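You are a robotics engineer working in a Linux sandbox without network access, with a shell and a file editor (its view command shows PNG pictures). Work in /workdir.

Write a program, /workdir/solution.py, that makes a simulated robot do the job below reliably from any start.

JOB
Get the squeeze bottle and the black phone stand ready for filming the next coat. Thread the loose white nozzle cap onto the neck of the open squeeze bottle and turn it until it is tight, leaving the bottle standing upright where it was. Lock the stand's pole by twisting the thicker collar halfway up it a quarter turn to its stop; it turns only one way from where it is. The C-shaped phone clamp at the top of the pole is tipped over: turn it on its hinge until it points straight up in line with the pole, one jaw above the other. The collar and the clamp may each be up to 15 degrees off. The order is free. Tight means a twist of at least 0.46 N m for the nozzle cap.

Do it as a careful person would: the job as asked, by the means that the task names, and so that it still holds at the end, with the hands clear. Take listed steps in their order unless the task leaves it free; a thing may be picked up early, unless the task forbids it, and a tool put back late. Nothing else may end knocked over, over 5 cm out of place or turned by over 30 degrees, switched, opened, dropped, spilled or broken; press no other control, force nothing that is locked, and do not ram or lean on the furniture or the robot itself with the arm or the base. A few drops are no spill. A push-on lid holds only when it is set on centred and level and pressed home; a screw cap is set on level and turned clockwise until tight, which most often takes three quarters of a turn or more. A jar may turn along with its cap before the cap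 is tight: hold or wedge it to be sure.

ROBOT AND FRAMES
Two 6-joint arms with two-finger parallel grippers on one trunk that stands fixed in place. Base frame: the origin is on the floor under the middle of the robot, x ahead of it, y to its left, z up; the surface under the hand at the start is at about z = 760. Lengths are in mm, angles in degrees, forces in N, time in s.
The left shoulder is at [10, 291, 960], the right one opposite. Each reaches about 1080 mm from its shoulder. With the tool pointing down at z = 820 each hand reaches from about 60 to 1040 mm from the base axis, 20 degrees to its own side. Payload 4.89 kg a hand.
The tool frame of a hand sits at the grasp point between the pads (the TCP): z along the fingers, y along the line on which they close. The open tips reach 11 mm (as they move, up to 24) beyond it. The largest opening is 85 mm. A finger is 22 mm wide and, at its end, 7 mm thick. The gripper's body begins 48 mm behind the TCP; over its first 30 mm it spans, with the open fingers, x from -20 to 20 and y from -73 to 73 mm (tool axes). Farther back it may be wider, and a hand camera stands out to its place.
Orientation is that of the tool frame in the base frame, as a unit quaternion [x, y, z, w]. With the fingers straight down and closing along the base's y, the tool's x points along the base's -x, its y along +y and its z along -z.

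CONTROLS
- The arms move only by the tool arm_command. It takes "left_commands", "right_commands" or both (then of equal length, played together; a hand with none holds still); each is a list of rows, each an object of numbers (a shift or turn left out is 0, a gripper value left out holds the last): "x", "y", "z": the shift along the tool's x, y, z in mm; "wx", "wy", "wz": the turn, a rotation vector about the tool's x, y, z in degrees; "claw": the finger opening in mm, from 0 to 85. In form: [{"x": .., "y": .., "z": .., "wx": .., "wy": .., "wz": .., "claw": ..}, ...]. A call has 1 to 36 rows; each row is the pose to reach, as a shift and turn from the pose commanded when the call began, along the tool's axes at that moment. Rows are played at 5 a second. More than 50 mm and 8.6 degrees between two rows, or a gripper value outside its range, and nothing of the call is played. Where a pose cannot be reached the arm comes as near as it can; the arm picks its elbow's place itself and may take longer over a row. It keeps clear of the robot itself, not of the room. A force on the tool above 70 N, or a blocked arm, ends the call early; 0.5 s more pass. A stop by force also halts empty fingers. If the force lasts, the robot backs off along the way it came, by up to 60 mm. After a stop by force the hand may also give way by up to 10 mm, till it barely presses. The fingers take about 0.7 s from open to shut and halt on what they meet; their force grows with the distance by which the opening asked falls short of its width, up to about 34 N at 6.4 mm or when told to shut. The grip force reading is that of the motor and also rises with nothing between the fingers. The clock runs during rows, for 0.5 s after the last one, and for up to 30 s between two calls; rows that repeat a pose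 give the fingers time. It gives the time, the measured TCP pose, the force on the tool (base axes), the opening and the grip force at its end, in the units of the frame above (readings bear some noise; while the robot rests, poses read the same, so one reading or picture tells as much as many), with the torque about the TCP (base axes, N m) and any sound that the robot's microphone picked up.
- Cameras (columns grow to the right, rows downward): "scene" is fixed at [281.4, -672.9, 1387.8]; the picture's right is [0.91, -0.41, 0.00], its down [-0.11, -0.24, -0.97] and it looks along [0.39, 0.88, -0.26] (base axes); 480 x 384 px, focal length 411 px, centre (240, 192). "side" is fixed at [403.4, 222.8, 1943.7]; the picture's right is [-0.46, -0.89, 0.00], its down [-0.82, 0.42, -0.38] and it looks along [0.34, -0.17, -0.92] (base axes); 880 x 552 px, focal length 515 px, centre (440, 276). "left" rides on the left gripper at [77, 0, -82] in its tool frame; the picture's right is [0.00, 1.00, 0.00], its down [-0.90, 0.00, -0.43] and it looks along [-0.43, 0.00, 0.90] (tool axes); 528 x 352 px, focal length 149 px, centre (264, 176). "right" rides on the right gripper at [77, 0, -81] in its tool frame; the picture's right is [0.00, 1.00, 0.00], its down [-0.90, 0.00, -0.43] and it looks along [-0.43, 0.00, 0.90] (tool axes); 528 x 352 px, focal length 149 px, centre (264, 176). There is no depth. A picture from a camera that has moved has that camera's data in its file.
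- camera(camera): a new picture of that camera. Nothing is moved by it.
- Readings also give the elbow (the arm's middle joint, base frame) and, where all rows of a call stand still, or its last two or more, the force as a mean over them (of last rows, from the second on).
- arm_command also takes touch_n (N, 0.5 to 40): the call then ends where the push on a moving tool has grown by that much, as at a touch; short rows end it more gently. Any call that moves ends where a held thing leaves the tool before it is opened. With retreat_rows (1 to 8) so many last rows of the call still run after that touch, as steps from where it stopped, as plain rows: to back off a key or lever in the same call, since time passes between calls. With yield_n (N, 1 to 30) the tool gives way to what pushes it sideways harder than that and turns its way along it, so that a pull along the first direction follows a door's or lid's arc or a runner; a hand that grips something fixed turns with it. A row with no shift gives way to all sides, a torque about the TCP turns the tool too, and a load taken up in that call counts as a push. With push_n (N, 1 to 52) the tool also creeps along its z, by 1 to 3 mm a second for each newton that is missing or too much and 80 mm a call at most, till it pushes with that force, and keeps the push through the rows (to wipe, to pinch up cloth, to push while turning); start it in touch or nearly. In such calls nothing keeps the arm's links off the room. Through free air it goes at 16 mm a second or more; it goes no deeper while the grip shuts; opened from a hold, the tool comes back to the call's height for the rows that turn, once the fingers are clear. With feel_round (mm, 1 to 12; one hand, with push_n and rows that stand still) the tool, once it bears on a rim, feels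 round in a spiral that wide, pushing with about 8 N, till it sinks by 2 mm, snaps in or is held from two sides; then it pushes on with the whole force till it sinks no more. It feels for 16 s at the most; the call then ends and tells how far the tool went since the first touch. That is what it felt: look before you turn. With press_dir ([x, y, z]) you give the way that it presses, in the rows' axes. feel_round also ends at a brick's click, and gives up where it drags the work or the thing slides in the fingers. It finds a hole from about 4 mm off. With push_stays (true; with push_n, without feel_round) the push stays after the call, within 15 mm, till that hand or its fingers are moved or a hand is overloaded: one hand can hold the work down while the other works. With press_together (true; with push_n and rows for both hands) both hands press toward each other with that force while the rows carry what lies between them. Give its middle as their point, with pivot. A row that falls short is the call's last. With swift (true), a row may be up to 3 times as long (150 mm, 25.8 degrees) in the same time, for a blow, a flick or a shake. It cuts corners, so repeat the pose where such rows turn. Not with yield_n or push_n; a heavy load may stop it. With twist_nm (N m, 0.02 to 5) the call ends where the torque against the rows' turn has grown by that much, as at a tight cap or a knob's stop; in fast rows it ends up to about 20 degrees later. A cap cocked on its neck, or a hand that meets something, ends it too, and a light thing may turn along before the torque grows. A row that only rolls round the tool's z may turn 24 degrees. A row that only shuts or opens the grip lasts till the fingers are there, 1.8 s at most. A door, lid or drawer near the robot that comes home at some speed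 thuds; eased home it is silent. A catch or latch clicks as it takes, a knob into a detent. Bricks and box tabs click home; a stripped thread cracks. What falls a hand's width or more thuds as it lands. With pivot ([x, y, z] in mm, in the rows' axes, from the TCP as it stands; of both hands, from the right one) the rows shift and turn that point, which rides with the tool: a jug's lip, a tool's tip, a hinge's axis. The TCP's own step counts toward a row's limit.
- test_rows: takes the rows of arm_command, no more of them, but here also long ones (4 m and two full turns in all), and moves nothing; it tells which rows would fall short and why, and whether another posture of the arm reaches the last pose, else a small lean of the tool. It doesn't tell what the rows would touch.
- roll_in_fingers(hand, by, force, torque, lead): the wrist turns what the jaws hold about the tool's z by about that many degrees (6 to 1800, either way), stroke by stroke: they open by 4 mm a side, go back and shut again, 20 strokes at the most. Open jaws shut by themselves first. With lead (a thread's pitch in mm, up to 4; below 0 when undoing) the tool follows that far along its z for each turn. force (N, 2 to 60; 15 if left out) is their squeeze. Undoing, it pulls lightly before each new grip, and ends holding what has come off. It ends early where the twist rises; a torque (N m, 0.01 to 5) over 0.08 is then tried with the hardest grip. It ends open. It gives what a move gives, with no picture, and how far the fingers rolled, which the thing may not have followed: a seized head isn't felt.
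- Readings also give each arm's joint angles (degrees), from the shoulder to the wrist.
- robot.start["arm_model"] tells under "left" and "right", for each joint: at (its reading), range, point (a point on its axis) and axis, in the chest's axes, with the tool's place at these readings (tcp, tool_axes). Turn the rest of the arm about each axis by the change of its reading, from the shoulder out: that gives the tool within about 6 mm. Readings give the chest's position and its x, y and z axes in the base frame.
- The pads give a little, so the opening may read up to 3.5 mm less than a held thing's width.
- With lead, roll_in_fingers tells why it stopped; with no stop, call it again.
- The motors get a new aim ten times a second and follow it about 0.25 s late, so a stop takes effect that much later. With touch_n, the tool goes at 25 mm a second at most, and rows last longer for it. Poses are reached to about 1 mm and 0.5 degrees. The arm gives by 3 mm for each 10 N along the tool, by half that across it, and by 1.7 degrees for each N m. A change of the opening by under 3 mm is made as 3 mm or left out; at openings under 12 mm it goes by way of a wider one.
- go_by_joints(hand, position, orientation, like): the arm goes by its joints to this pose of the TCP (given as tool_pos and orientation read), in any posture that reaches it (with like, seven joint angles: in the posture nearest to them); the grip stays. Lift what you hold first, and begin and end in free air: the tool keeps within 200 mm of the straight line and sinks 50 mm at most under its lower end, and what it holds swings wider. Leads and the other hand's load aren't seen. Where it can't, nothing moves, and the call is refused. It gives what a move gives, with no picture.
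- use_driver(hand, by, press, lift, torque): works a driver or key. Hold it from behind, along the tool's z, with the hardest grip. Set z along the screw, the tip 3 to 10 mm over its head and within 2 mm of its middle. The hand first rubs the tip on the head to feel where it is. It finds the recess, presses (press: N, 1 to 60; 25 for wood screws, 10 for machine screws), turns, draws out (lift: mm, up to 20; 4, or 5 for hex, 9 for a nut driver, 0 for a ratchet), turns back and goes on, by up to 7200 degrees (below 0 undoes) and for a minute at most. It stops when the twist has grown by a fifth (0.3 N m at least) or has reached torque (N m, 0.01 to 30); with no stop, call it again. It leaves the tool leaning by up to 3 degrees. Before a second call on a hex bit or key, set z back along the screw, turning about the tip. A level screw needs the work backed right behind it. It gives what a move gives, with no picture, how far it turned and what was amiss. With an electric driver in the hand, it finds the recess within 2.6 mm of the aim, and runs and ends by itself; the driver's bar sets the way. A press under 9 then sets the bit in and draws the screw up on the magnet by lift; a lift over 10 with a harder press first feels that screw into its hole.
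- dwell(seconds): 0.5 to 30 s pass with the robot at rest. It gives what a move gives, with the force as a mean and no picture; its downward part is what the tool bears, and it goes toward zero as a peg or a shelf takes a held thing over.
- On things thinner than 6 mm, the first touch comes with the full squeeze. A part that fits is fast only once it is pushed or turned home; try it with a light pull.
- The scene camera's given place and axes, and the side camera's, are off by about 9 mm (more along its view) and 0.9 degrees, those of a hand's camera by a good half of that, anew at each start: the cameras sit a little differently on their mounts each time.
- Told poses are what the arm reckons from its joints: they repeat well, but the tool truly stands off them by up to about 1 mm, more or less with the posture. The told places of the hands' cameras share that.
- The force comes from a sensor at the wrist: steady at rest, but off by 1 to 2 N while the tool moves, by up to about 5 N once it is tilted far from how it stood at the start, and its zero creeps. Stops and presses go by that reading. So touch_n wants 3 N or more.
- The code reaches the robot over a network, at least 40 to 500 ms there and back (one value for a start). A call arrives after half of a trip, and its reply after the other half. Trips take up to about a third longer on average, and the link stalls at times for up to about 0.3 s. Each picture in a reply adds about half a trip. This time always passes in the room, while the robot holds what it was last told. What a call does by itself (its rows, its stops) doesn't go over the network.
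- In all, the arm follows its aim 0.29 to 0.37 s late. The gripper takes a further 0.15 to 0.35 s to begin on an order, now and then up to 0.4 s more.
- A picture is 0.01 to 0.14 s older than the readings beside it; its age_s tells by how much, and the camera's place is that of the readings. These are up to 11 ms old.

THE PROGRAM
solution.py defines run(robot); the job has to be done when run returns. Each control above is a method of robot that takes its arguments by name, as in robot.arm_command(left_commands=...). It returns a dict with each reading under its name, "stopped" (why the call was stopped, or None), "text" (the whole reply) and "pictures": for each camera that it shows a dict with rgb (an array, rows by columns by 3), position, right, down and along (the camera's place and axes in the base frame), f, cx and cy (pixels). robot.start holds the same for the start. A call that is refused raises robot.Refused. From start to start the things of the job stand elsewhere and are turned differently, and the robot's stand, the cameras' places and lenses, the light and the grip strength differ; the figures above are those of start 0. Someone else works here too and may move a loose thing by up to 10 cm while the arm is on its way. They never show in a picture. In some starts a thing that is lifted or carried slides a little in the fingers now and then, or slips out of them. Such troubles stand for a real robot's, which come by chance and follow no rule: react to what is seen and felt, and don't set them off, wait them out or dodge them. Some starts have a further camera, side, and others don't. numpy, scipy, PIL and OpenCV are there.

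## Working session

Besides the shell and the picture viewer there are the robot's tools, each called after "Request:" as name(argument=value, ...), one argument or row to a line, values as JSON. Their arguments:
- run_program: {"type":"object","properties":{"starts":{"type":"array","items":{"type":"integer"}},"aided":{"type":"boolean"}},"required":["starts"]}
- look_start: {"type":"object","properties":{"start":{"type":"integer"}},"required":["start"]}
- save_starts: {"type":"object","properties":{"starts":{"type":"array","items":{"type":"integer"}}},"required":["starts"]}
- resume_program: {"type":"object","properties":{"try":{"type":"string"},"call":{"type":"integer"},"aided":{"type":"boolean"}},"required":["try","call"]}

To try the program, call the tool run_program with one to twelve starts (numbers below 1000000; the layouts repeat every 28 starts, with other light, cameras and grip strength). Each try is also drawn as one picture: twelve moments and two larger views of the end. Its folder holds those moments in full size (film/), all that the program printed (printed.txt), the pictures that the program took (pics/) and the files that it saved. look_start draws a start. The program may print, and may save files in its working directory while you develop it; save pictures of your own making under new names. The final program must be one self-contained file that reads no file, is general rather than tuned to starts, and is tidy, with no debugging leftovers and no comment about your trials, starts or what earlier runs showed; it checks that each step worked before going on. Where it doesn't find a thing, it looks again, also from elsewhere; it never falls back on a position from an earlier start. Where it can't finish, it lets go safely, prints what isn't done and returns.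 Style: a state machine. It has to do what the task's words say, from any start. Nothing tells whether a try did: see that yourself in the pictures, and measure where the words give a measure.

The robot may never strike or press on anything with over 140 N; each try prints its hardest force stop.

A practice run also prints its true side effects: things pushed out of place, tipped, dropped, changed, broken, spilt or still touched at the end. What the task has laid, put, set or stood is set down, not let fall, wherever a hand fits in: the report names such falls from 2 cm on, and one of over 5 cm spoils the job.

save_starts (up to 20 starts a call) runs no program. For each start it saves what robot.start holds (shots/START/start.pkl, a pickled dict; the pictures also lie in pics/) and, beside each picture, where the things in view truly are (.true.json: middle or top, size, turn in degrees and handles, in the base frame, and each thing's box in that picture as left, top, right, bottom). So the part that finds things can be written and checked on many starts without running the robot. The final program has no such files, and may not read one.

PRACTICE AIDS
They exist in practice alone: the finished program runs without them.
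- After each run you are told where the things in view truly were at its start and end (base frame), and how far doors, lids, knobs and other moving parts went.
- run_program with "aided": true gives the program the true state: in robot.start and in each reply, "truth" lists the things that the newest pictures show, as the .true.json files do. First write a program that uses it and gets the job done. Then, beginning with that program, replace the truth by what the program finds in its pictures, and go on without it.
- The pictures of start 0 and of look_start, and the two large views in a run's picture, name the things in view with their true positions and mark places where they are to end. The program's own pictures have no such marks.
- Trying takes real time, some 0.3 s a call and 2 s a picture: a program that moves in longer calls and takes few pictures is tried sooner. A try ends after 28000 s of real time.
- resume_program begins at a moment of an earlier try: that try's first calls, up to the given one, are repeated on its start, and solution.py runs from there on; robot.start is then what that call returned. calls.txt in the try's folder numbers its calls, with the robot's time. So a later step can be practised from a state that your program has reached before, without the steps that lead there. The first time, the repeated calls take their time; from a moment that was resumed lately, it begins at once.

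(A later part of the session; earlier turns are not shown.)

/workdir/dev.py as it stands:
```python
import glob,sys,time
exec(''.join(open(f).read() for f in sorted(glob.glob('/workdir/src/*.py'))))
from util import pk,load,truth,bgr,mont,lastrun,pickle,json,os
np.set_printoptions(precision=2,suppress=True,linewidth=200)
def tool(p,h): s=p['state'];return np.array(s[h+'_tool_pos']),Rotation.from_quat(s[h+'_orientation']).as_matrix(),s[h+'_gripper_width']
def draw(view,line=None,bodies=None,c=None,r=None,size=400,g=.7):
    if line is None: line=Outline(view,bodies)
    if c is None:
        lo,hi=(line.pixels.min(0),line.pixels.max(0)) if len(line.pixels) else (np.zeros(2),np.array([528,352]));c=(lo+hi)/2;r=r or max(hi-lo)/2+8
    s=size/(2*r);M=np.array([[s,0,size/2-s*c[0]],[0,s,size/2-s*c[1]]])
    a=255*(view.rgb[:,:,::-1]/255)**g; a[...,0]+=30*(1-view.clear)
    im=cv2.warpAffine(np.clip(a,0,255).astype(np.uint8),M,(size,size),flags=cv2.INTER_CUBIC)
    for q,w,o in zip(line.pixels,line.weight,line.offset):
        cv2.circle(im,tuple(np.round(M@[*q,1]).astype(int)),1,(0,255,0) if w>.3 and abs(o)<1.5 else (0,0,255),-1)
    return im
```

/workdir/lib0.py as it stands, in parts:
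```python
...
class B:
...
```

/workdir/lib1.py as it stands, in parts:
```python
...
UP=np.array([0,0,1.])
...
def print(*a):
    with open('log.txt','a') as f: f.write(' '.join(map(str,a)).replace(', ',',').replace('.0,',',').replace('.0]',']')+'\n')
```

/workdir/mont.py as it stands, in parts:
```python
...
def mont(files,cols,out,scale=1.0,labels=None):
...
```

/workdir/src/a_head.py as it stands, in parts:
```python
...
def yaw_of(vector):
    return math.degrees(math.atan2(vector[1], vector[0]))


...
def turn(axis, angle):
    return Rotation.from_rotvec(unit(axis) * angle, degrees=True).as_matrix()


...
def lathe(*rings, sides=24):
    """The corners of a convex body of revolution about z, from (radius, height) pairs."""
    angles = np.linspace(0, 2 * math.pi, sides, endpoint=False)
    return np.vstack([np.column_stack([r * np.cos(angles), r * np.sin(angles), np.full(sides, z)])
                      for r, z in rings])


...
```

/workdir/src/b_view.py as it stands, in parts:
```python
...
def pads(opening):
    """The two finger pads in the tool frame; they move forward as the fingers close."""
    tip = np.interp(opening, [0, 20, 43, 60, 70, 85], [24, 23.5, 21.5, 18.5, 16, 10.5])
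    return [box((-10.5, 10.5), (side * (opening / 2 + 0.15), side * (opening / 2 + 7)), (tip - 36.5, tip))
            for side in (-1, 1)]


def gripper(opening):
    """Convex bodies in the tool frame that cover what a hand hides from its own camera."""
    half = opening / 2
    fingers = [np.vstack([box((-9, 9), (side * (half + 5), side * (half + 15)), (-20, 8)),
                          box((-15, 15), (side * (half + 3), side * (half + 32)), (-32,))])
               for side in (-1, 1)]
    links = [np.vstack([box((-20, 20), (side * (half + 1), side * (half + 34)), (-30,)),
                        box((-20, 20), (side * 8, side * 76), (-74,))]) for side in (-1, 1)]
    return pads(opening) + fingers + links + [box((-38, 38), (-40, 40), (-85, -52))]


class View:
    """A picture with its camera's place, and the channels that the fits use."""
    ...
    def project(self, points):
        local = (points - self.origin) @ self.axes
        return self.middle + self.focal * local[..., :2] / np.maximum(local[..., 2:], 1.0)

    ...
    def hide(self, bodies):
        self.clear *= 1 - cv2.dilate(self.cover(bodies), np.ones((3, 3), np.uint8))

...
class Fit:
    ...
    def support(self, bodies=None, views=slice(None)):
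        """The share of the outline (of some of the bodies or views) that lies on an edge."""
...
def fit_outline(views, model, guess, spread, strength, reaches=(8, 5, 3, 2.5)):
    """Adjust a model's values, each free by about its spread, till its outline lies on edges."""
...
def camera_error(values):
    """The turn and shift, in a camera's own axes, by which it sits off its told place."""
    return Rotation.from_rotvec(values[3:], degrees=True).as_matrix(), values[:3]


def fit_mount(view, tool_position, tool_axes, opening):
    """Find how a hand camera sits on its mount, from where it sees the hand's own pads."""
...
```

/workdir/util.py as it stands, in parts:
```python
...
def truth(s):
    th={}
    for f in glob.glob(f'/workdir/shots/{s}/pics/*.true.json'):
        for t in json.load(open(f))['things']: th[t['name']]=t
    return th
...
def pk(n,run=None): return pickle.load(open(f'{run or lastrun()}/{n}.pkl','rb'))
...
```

View /workdir/v/a.png

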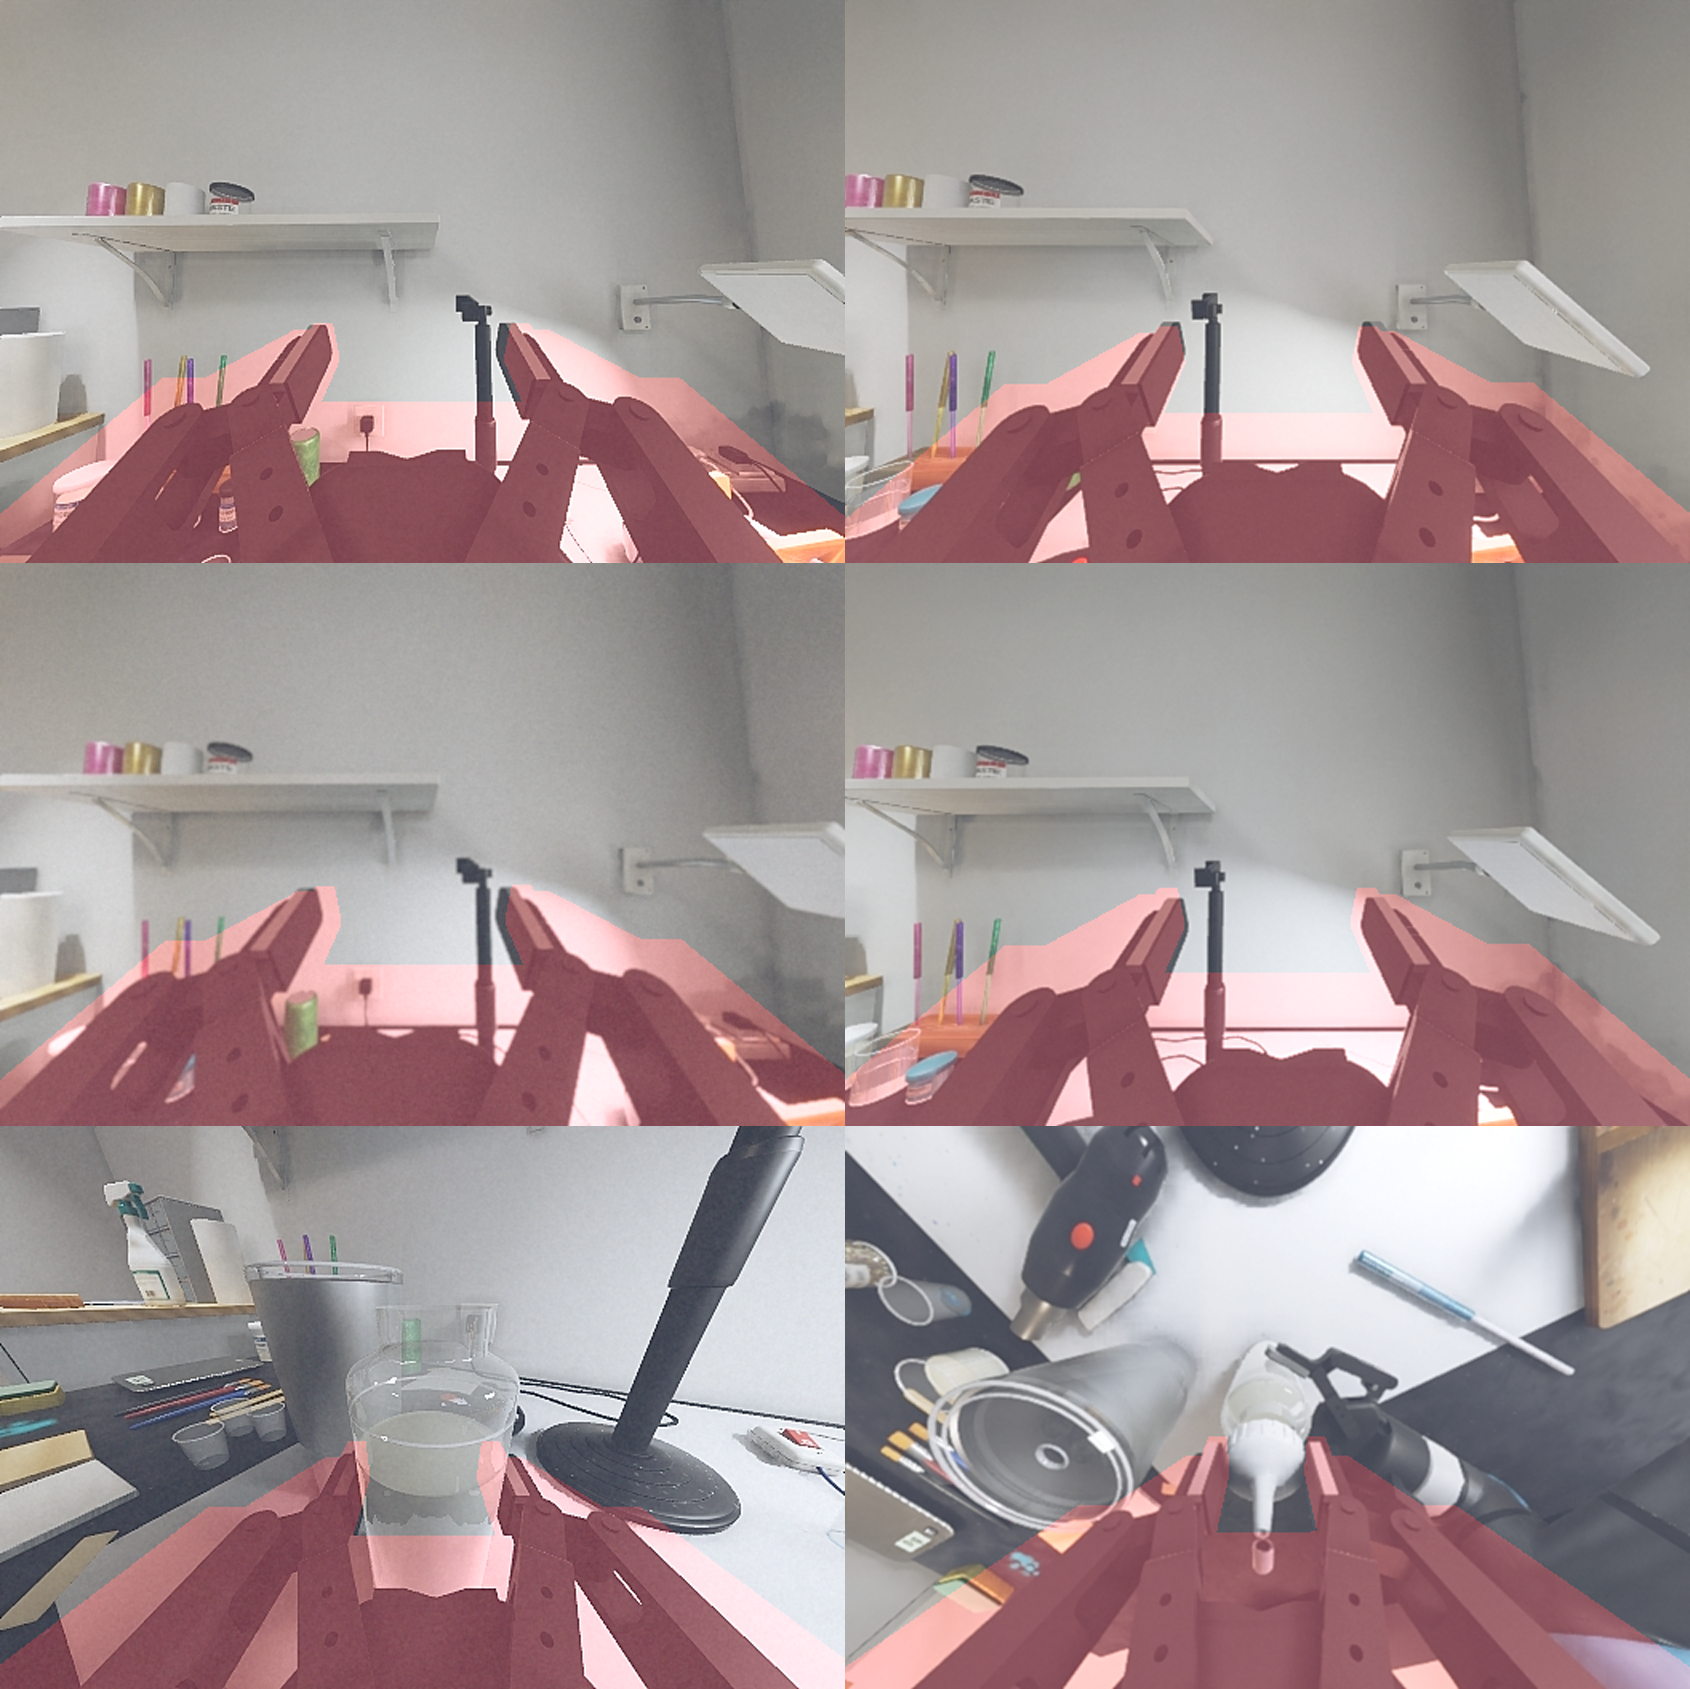

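```bash
cd /workdir && python - <<'E'
s=open('src/b_view.py').read()
s=s.replace("""    links = [np.vstack([box((-20, 20), (side * (half + 1), side * (half + 34)), (-30,)),
                        box((-20, 20), (side * 8, side * 76), (-74,))]) for side in (-1, 1)]
    return pads(opening) + fingers + links + [box((-38, 38), (-40, 40), (-85, -52))]""","""    links = [np.vstack([box((-18, 16), (side * (half + 1), side * (half + 34)), (-30,)),
                        box((-18, 16), (side * 14, side * 68), (-74,))]) for side in (-1, 1)]
    return pads(opening) + fingers + links + [box((-36, 30), (-40, 40), (-85, -66))]""")
open('src/b_view.py','w').write(s)
E
cat > src/c_things.py <<'E'
def stand_bodies(values):
    x, y, lean_x, lean_y, yaw, tip = values[:6]
    tilt = Rotation.from_rotvec([-lean_y, lean_x, 0], degrees=True).as_matrix() @ turn(UP, yaw)
    pole = [lathe((77, -210), (77, -202), (20, -190), sides=32),
            lathe((14.5, -195), (14.5, -37), sides=16),
            lathe((17.3, -37), (17.3, 37), sides=16),
            lathe((14, 37), (14, 190), sides=16),
            box((-9, 9), (-16, 7), (205, 225))]
    clamp = [box((-19.4, 19.4), (7, 14), (-20, 63)),
             box((-19.4, 19.4), (7, 32), (-20, -14)),
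             box((-19.4, 19.4), (7, 32), (57, 63))]
    clamp = [UP * 215 + body @ turn((0, 1, 0), tip).T for body in clamp]
    return [(x, y, 971) + body @ tilt.T for body in pole + clamp]
E
cat >> dev.py <<'E'
_m={}
def view9(s,n):
    r=f'runs/009_start{s}';H={'l':'left','r':'right'}[n[0]]
    if (s,H) not in _m:
        fs=[]
        for m in(['l_up1','l_stand2'] if H=='left' else['r_stand3','r_bot2']):
            p=pk(m,r);fs.append(fit_mount(View(p),*tool(p,H)))
        _m[s,H]=max(fs,key=Fit.support).values
    p=pk(n,r);v=View(p);tw,sh=camera_error(_m[s,H]);v.origin=v.origin+v.axes@sh;v.axes=v.axes@tw
    P,R,w=tool(p,H);v.hide([P+b@R.T for b in gripper(w)]);v.truth=p['truth'];v.tool=(P,R,w);return v
E
cat > t1.py <<'E'
from dev import *
ims=[]
for n in 'r_stand1 r_stand2 l_stand1 l_stand2 l_up1 l_up2 r_up r_bot1'.split():
    v=view9(7,n);T=v.truth;C=T['stand twist clutch']['pivot'];H=T['phone holder']
    val=[C[0],C[1],-.8,0,yaw_of(H['axis'])-90,H['now']];print(val,H['pivot'])
    c=v.project(np.array(H['pivot'])+[0,0,10]);r=75*149/((np.array(H['pivot'])-v.origin)@v.axes[:,2])
    ims.append(draw(v,bodies=stand_bodies(val),c=c,r=r,size=470,g=.5))
for n in 'r_stand1 r_bot2 r_bot3 l_up2'.split():
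    v=view9(7,n);T=v.truth;C=T['stand twist clutch']['pivot'];H=T['phone holder']
    val=[C[0],C[1],-.8,0,yaw_of(H['axis'])-90,H['now']]
    ims.append(draw(v,bodies=stand_bodies(val),size=470,g=.5))
mont(ims,4,'v/a.png')
E
python t1.py
```

```text
[862.0, -47.0, -0.8, 0, 0.0, 80.0] [859.0, -47.0, 1186.0]
[862.0, -47.0, -0.8, 0, 0.0, 80.0] [859.0, -47.0, 1186.0]
[862.0, -47.0, -0.8, 0, 0.0, 80.0] [859.0, -47.0, 1186.0]
[861.0, -47.0, -0.8, 0, 0.0, 80.0] [858.0, -47.0, 1185.0]
[860.0, -48.0, -0.8, 0, -1.1457628381751022, 1.0] [858.0, -48.0, 1185.0]
[860.0, -48.0, -0.8, 0, -1.1457628381751022, 1.0] [858.0, -48.0, 1185.0]
[860.0, -48.0, -0.8, 0, -1.1457628381751022, 1.0] [858.0, -48.0, 1185.0]
[862.0, -47.0, -0.8, 0, 0.0, 80.0] [859.0, -47.0, 1186.0]
```

View /workdir/v/a.png

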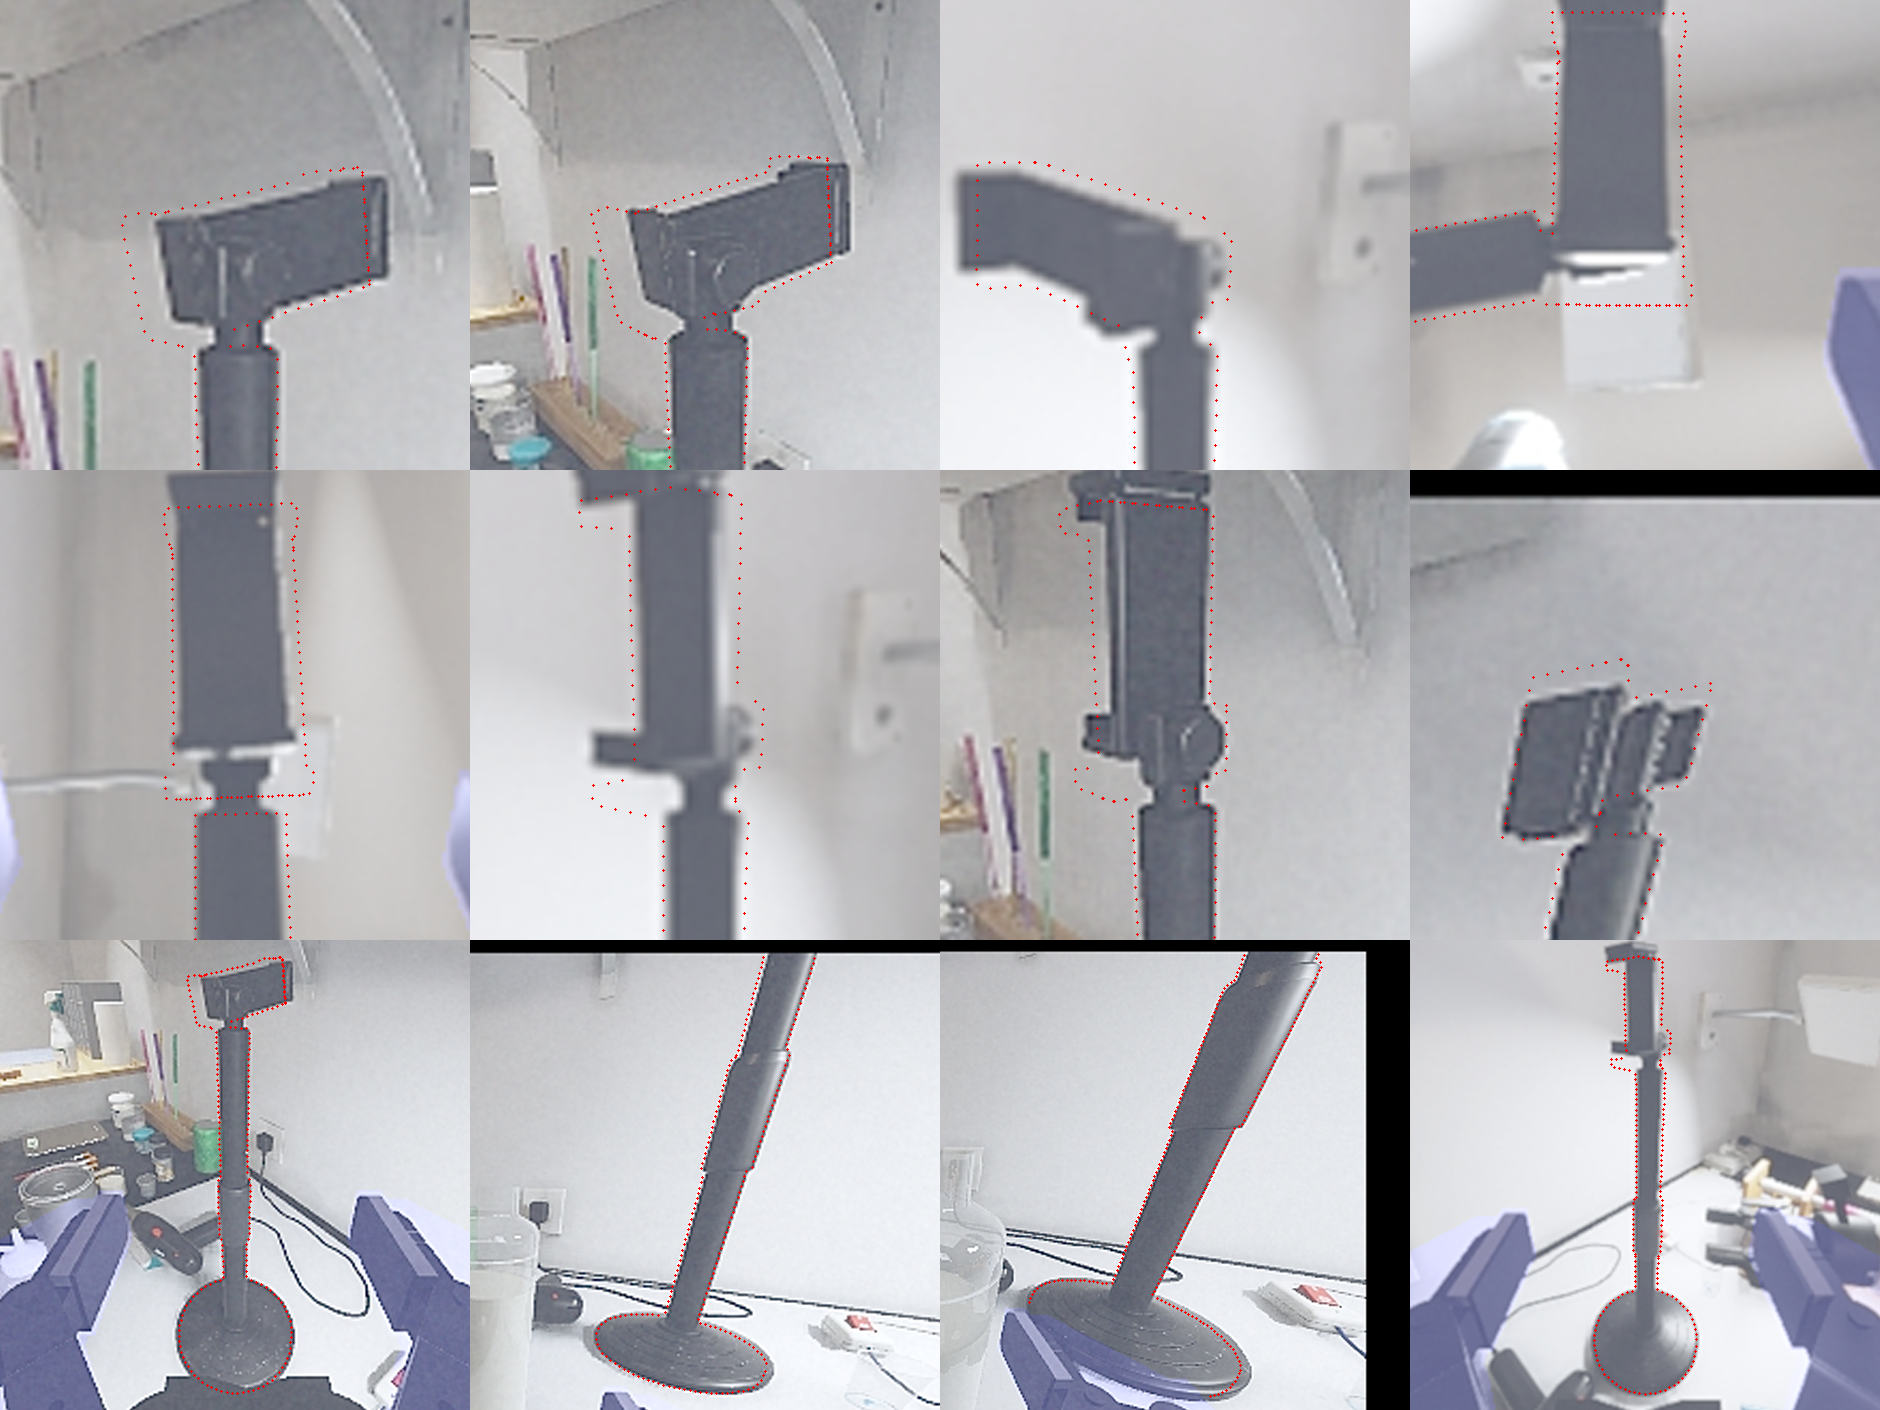

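```bash
cd /workdir && cat > t3.py <<'E'
from dev import *
names='bx by br bz1 bz2 r1 rc c0 c1 r2 p1 kr k0 w y0 y1 u0 u1 jw j1 ja jb j2 jy0'.split()
q0=[0,0,79,-205,-190,14,17.3,-37,37,13.3,190,9,-16,18,7,14,-6,76,19,32,1,66,32,5]
def shape(q,pose):
    d=dict(zip(names,q));globals().update({'_'+k:v for k,v in d.items()})
    x,y,lx,ly,yaw,tip=pose
    tilt = Rotation.from_rotvec([-ly, lx, 0], degrees=True).as_matrix() @ turn(UP, yaw)
    pole=[lathe((_br,-210),(_br,_bz1),(20,_bz2),sides=32)+[_bx,_by,0],lathe((_r1,-195),(_r1,_c0),sides=16),lathe((_rc,_c0),(_rc,_c1),sides=16),lathe((_r2,_c1),(_r2,_p1),sides=16),
      lathe((7.5,_p1),(7.5,210),sides=8),lathe((_kr,_k0),(_kr,7),sides=12)[:,[0,2,1]]+UP*215]
    cl=[box((-_w,_w),(_y0,_y1),(_u0,_u1)),box((-_jw,_jw),(_y0,_j1),(_u0,_ja)),box((-_jw,_jw),(_jy0,_j2),(_jb,_u1))]
    cl=[UP*215+b@turn((0,1,0),tip).T for b in cl]
    return [(x,y,971)+b@tilt.T for b in pole+cl]
Q=[];ims=[]
for s in (1,3,7,12,14,18):
  for ns in ('r_stand1 r_stand2 l_stand1 r_bot1 r_bot2 r_stand3 r_survey','l_up1 l_up2 r_up'):
    vs=[view9(s,n) for n in ns.split()];T=vs[0].truth;C=T['stand twist clutch']['pivot'];H=T['phone holder']
    pose=[C[0],C[1],-.8,0,yaw_of(H['axis'])-90,H['now']]
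    f=fit_outline(vs,lambda v:shape(v[6:],v[:6]),pose+q0,[3,3,1,1,5,5]+[4]*len(q0),dark_edge,(5,3,2.5,2.5))
    print(s,f.values[:6]-pose,round(f.support(),2));Q.append(f.values[6:])
    if s==3:
      for v,l in list(zip(vs,f.outlines))[:4]:
        c=v.project(np.array(H['pivot'])+[0,0,20]);r=85*149/((np.array(H['pivot'])-v.origin)@v.axes[:,2])
        ims.append(draw(v,l,c=c,r=r,size=400,g=.6))
Q=np.array(Q)
for n,a,b,c,d in zip(names,np.median(Q[::2],0),Q[::2].std(0),np.median(Q[1::2],0),Q[1::2].std(0)):print(n,'%.1f±%.1f  %.1f±%.1f'%(a,b,c,d))
mont(ims,4,'v/a.png')
E
python t3.py
```

```text
1 [-0.86  1.13  0.27 -0.14  3.42 -0.36] 0.88
1 [-0.67  2.26  0.43  0.28 -1.32  0.97] 0.84
3 [-0.59  2.03  0.05  0.21 -0.38  1.49] 0.93
3 [ 0.61  1.28 -0.    0.28 -1.43  0.52] 0.88
7 [-0.42 -1.17  0.3   0.05 -1.08  0.63] 0.93
7 [ 0.68  0.39  0.13 -0.02 -0.75  0.65] 0.87
12 [ 0.86 -1.02 -0.19  0.09  0.81  0.92] 0.92
12 [ 1.97 -1.31 -0.39  0.32 -0.55  1.69] 0.78
14 [-2.34 -3.78  0.15 -0.22  1.97  0.12] 0.84
14 [ 0.99 -0.36  0.2   0.02 -1.08  0.6 ] 0.84
18 [-1.61  2.04  0.08 -0.24  3.46 -1.51] 0.86
18 [-1.64  2.37  0.59  0.04  0.07  0.25] 0.77
bx 0.5±0.9  -0.2±0.6
by 0.5±1.5  0.7±0.2
br 80.1±0.5  80.8±0.6
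bz1 -198.9±3.1  -201.4±4.4
bz2 -190.0±0.0  -190.0±0.0
r1 13.9±0.2  13.7±0.4
rc 16.8±0.1  16.2±0.2
c0 -36.5±1.3  -37.0±0.5
c1 37.3±1.4  37.0±1.1
r2 13.0±0.1  12.7±0.1
p1 191.3±1.4  192.0±0.9
kr 8.3±0.6  9.5±1.2
k0 -14.5±0.3  -13.8±1.4
w 16.2±0.3  16.1±0.2
y0 8.6±1.1  8.6±0.5
y1 14.6±2.2  12.9±0.8
u0 -5.8±1.3  -5.8±1.0
u1 75.5±1.5  74.8±1.8
jw 16.3±0.2  15.6±0.1
j1 34.5±0.3  33.6±0.3
ja 0.7±2.7  2.3±1.0
jb 66.6±1.8  63.3±1.1
j2 32.3±1.7  32.5±3.5
jy0 6.9±1.1  7.4±0.3
```

View /workdir/v/a.png

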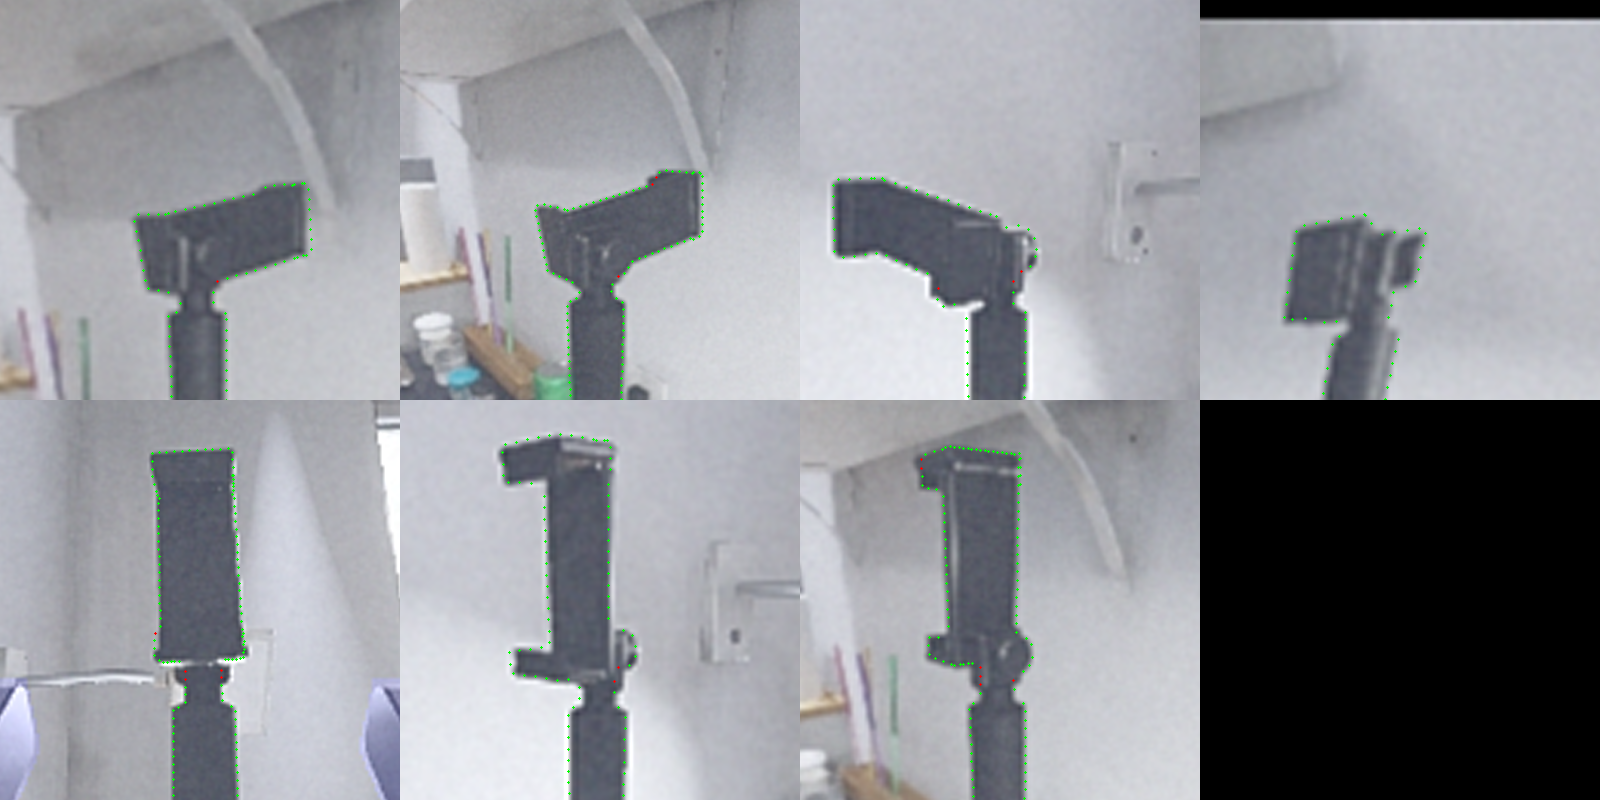

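```bash
cd /workdir && cat > t1.py <<'E'
from dev import *
ims=[]
def bb(v): return [at(v,0)+lathe((27,762),(30,766),(30,v[2]))]
for s in (1,3,12,14,18):
  for n in 'r_bot1 r_bot2'.split():
    v=view9(s,n);B=v.truth['squeeze bottle']['centre']
    c=v.project(at(B,835));r=95*149/((at(B,835)-v.origin)@v.axes[:,2])
    ims.append(draw(v,bodies=bb([B[0],B[1],872]),c=c,r=r,size=380,g=1))
    v.rgb=np.dstack([np.clip(128+1200*(v.yellow-np.median(v.yellow[v.light>.7])),0,255)]*3)
    ims.append(draw(v,bodies=bb([B[0],B[1],872]),c=c,r=r,size=380,g=1))
mont(ims,4,'v/a.png')
E
python t1.py
```

```text
(no output)
```

View /workdir/v/a.png

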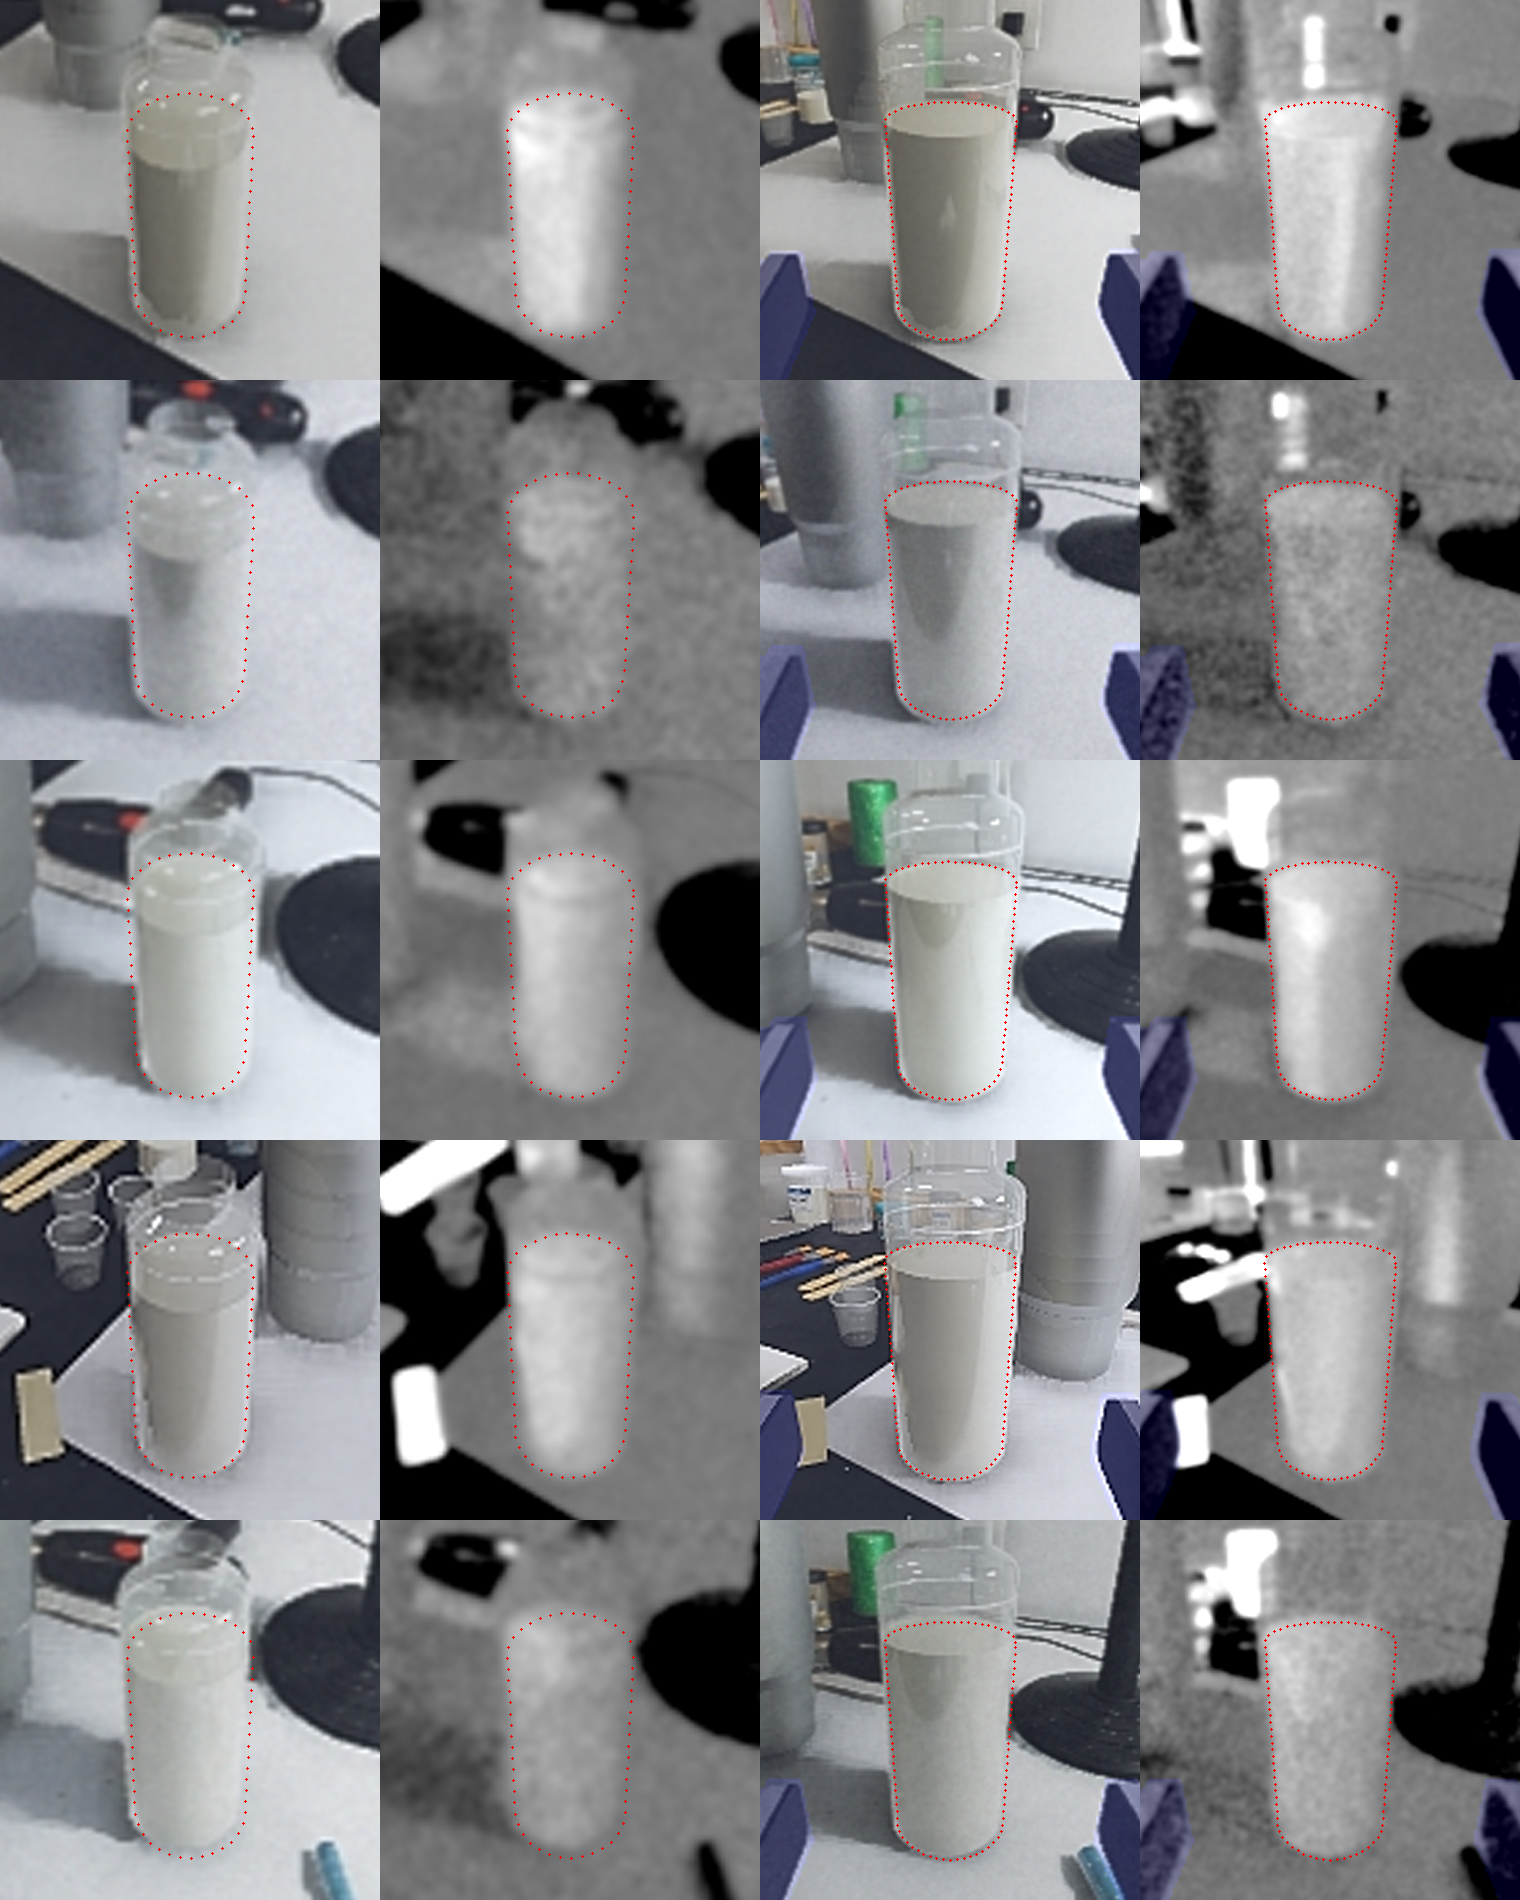

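```bash
cd /workdir && cat > t1.py <<'E'
from dev import *
ims=[]
def cb(v): 
    R=turn(UP,v[3])
    return [v[:3]+b@R.T for b in (lathe((21.5,0),(21.5,19),(6,27)),lathe((5,25),(2.5,60),sides=8),box((5,36),(-2.5,2.5),(28,30)),box((30,38),(-4,4),(40,52)))]
for s in (3,12,14):
  for n in 'l_cap1 l_cap2 l_held1 r_done r_set'.split():
    v=view9(s,n);T=v.truth['nozzle cap'];B=np.array(T['centre'],float);print(n,T,v.tool[0]) if s==3 else 0
    val=np.array([B[0],B[1],B[2]-24,T['yaw']+166])
    if n[0]=='r': val[:3]=v.truth['squeeze bottle']['centre'];val[2]=910.5 if n=='r_done' else 935
    c=v.project(val[:3]+UP*25);r=50*149/((val[:3]+UP*25-v.origin)@v.axes[:,2])
    ims.append(draw(v,bodies=cb(val),c=c,r=r,size=380,g=1))
mont(ims,5,'v/a.png')
E
python t1.py
```

```text
l_cap1 {'name': 'nozzle cap', 'centre': [500.0, 50.0, 784.0], 'size': [42.0, 42.0, 47.0], 'yaw': -90.0, 'tilt': 0, 'foot_top_z': [760.0, 807.0]} [531.2  75.5 899.7]
l_cap2 {'name': 'nozzle cap', 'centre': [500.0, 50.0, 784.0], 'size': [42.0, 42.0, 47.0], 'yaw': -90.0, 'tilt': 0, 'foot_top_z': [760.0, 807.0]} [499.9  50.3 835.7]
l_held1 {'name': 'nozzle cap', 'centre': [500.0, 50.0, 784.0], 'size': [42.0, 42.0, 47.0], 'yaw': -90.0, 'tilt': 0, 'foot_top_z': [760.0, 807.0]} [500.1  50.1 785.2]
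r_done {'name': 'nozzle cap', 'centre': [685.0, 137.0, 935.0], 'size': [42.0, 42.0, 47.0], 'yaw': -10.0, 'tilt': 0, 'foot_top_z': [912.0, 959.0]} [685.5 137.5 850.6]
r_set {'name': 'nozzle cap', 'centre': [685.0, 135.0, 958.0], 'size': [42.0, 42.0, 47.0], 'yaw': -16.0, 'tilt': 0, 'foot_top_z': [934.0, 982.0]} [685.3 137.4 850.5]
```

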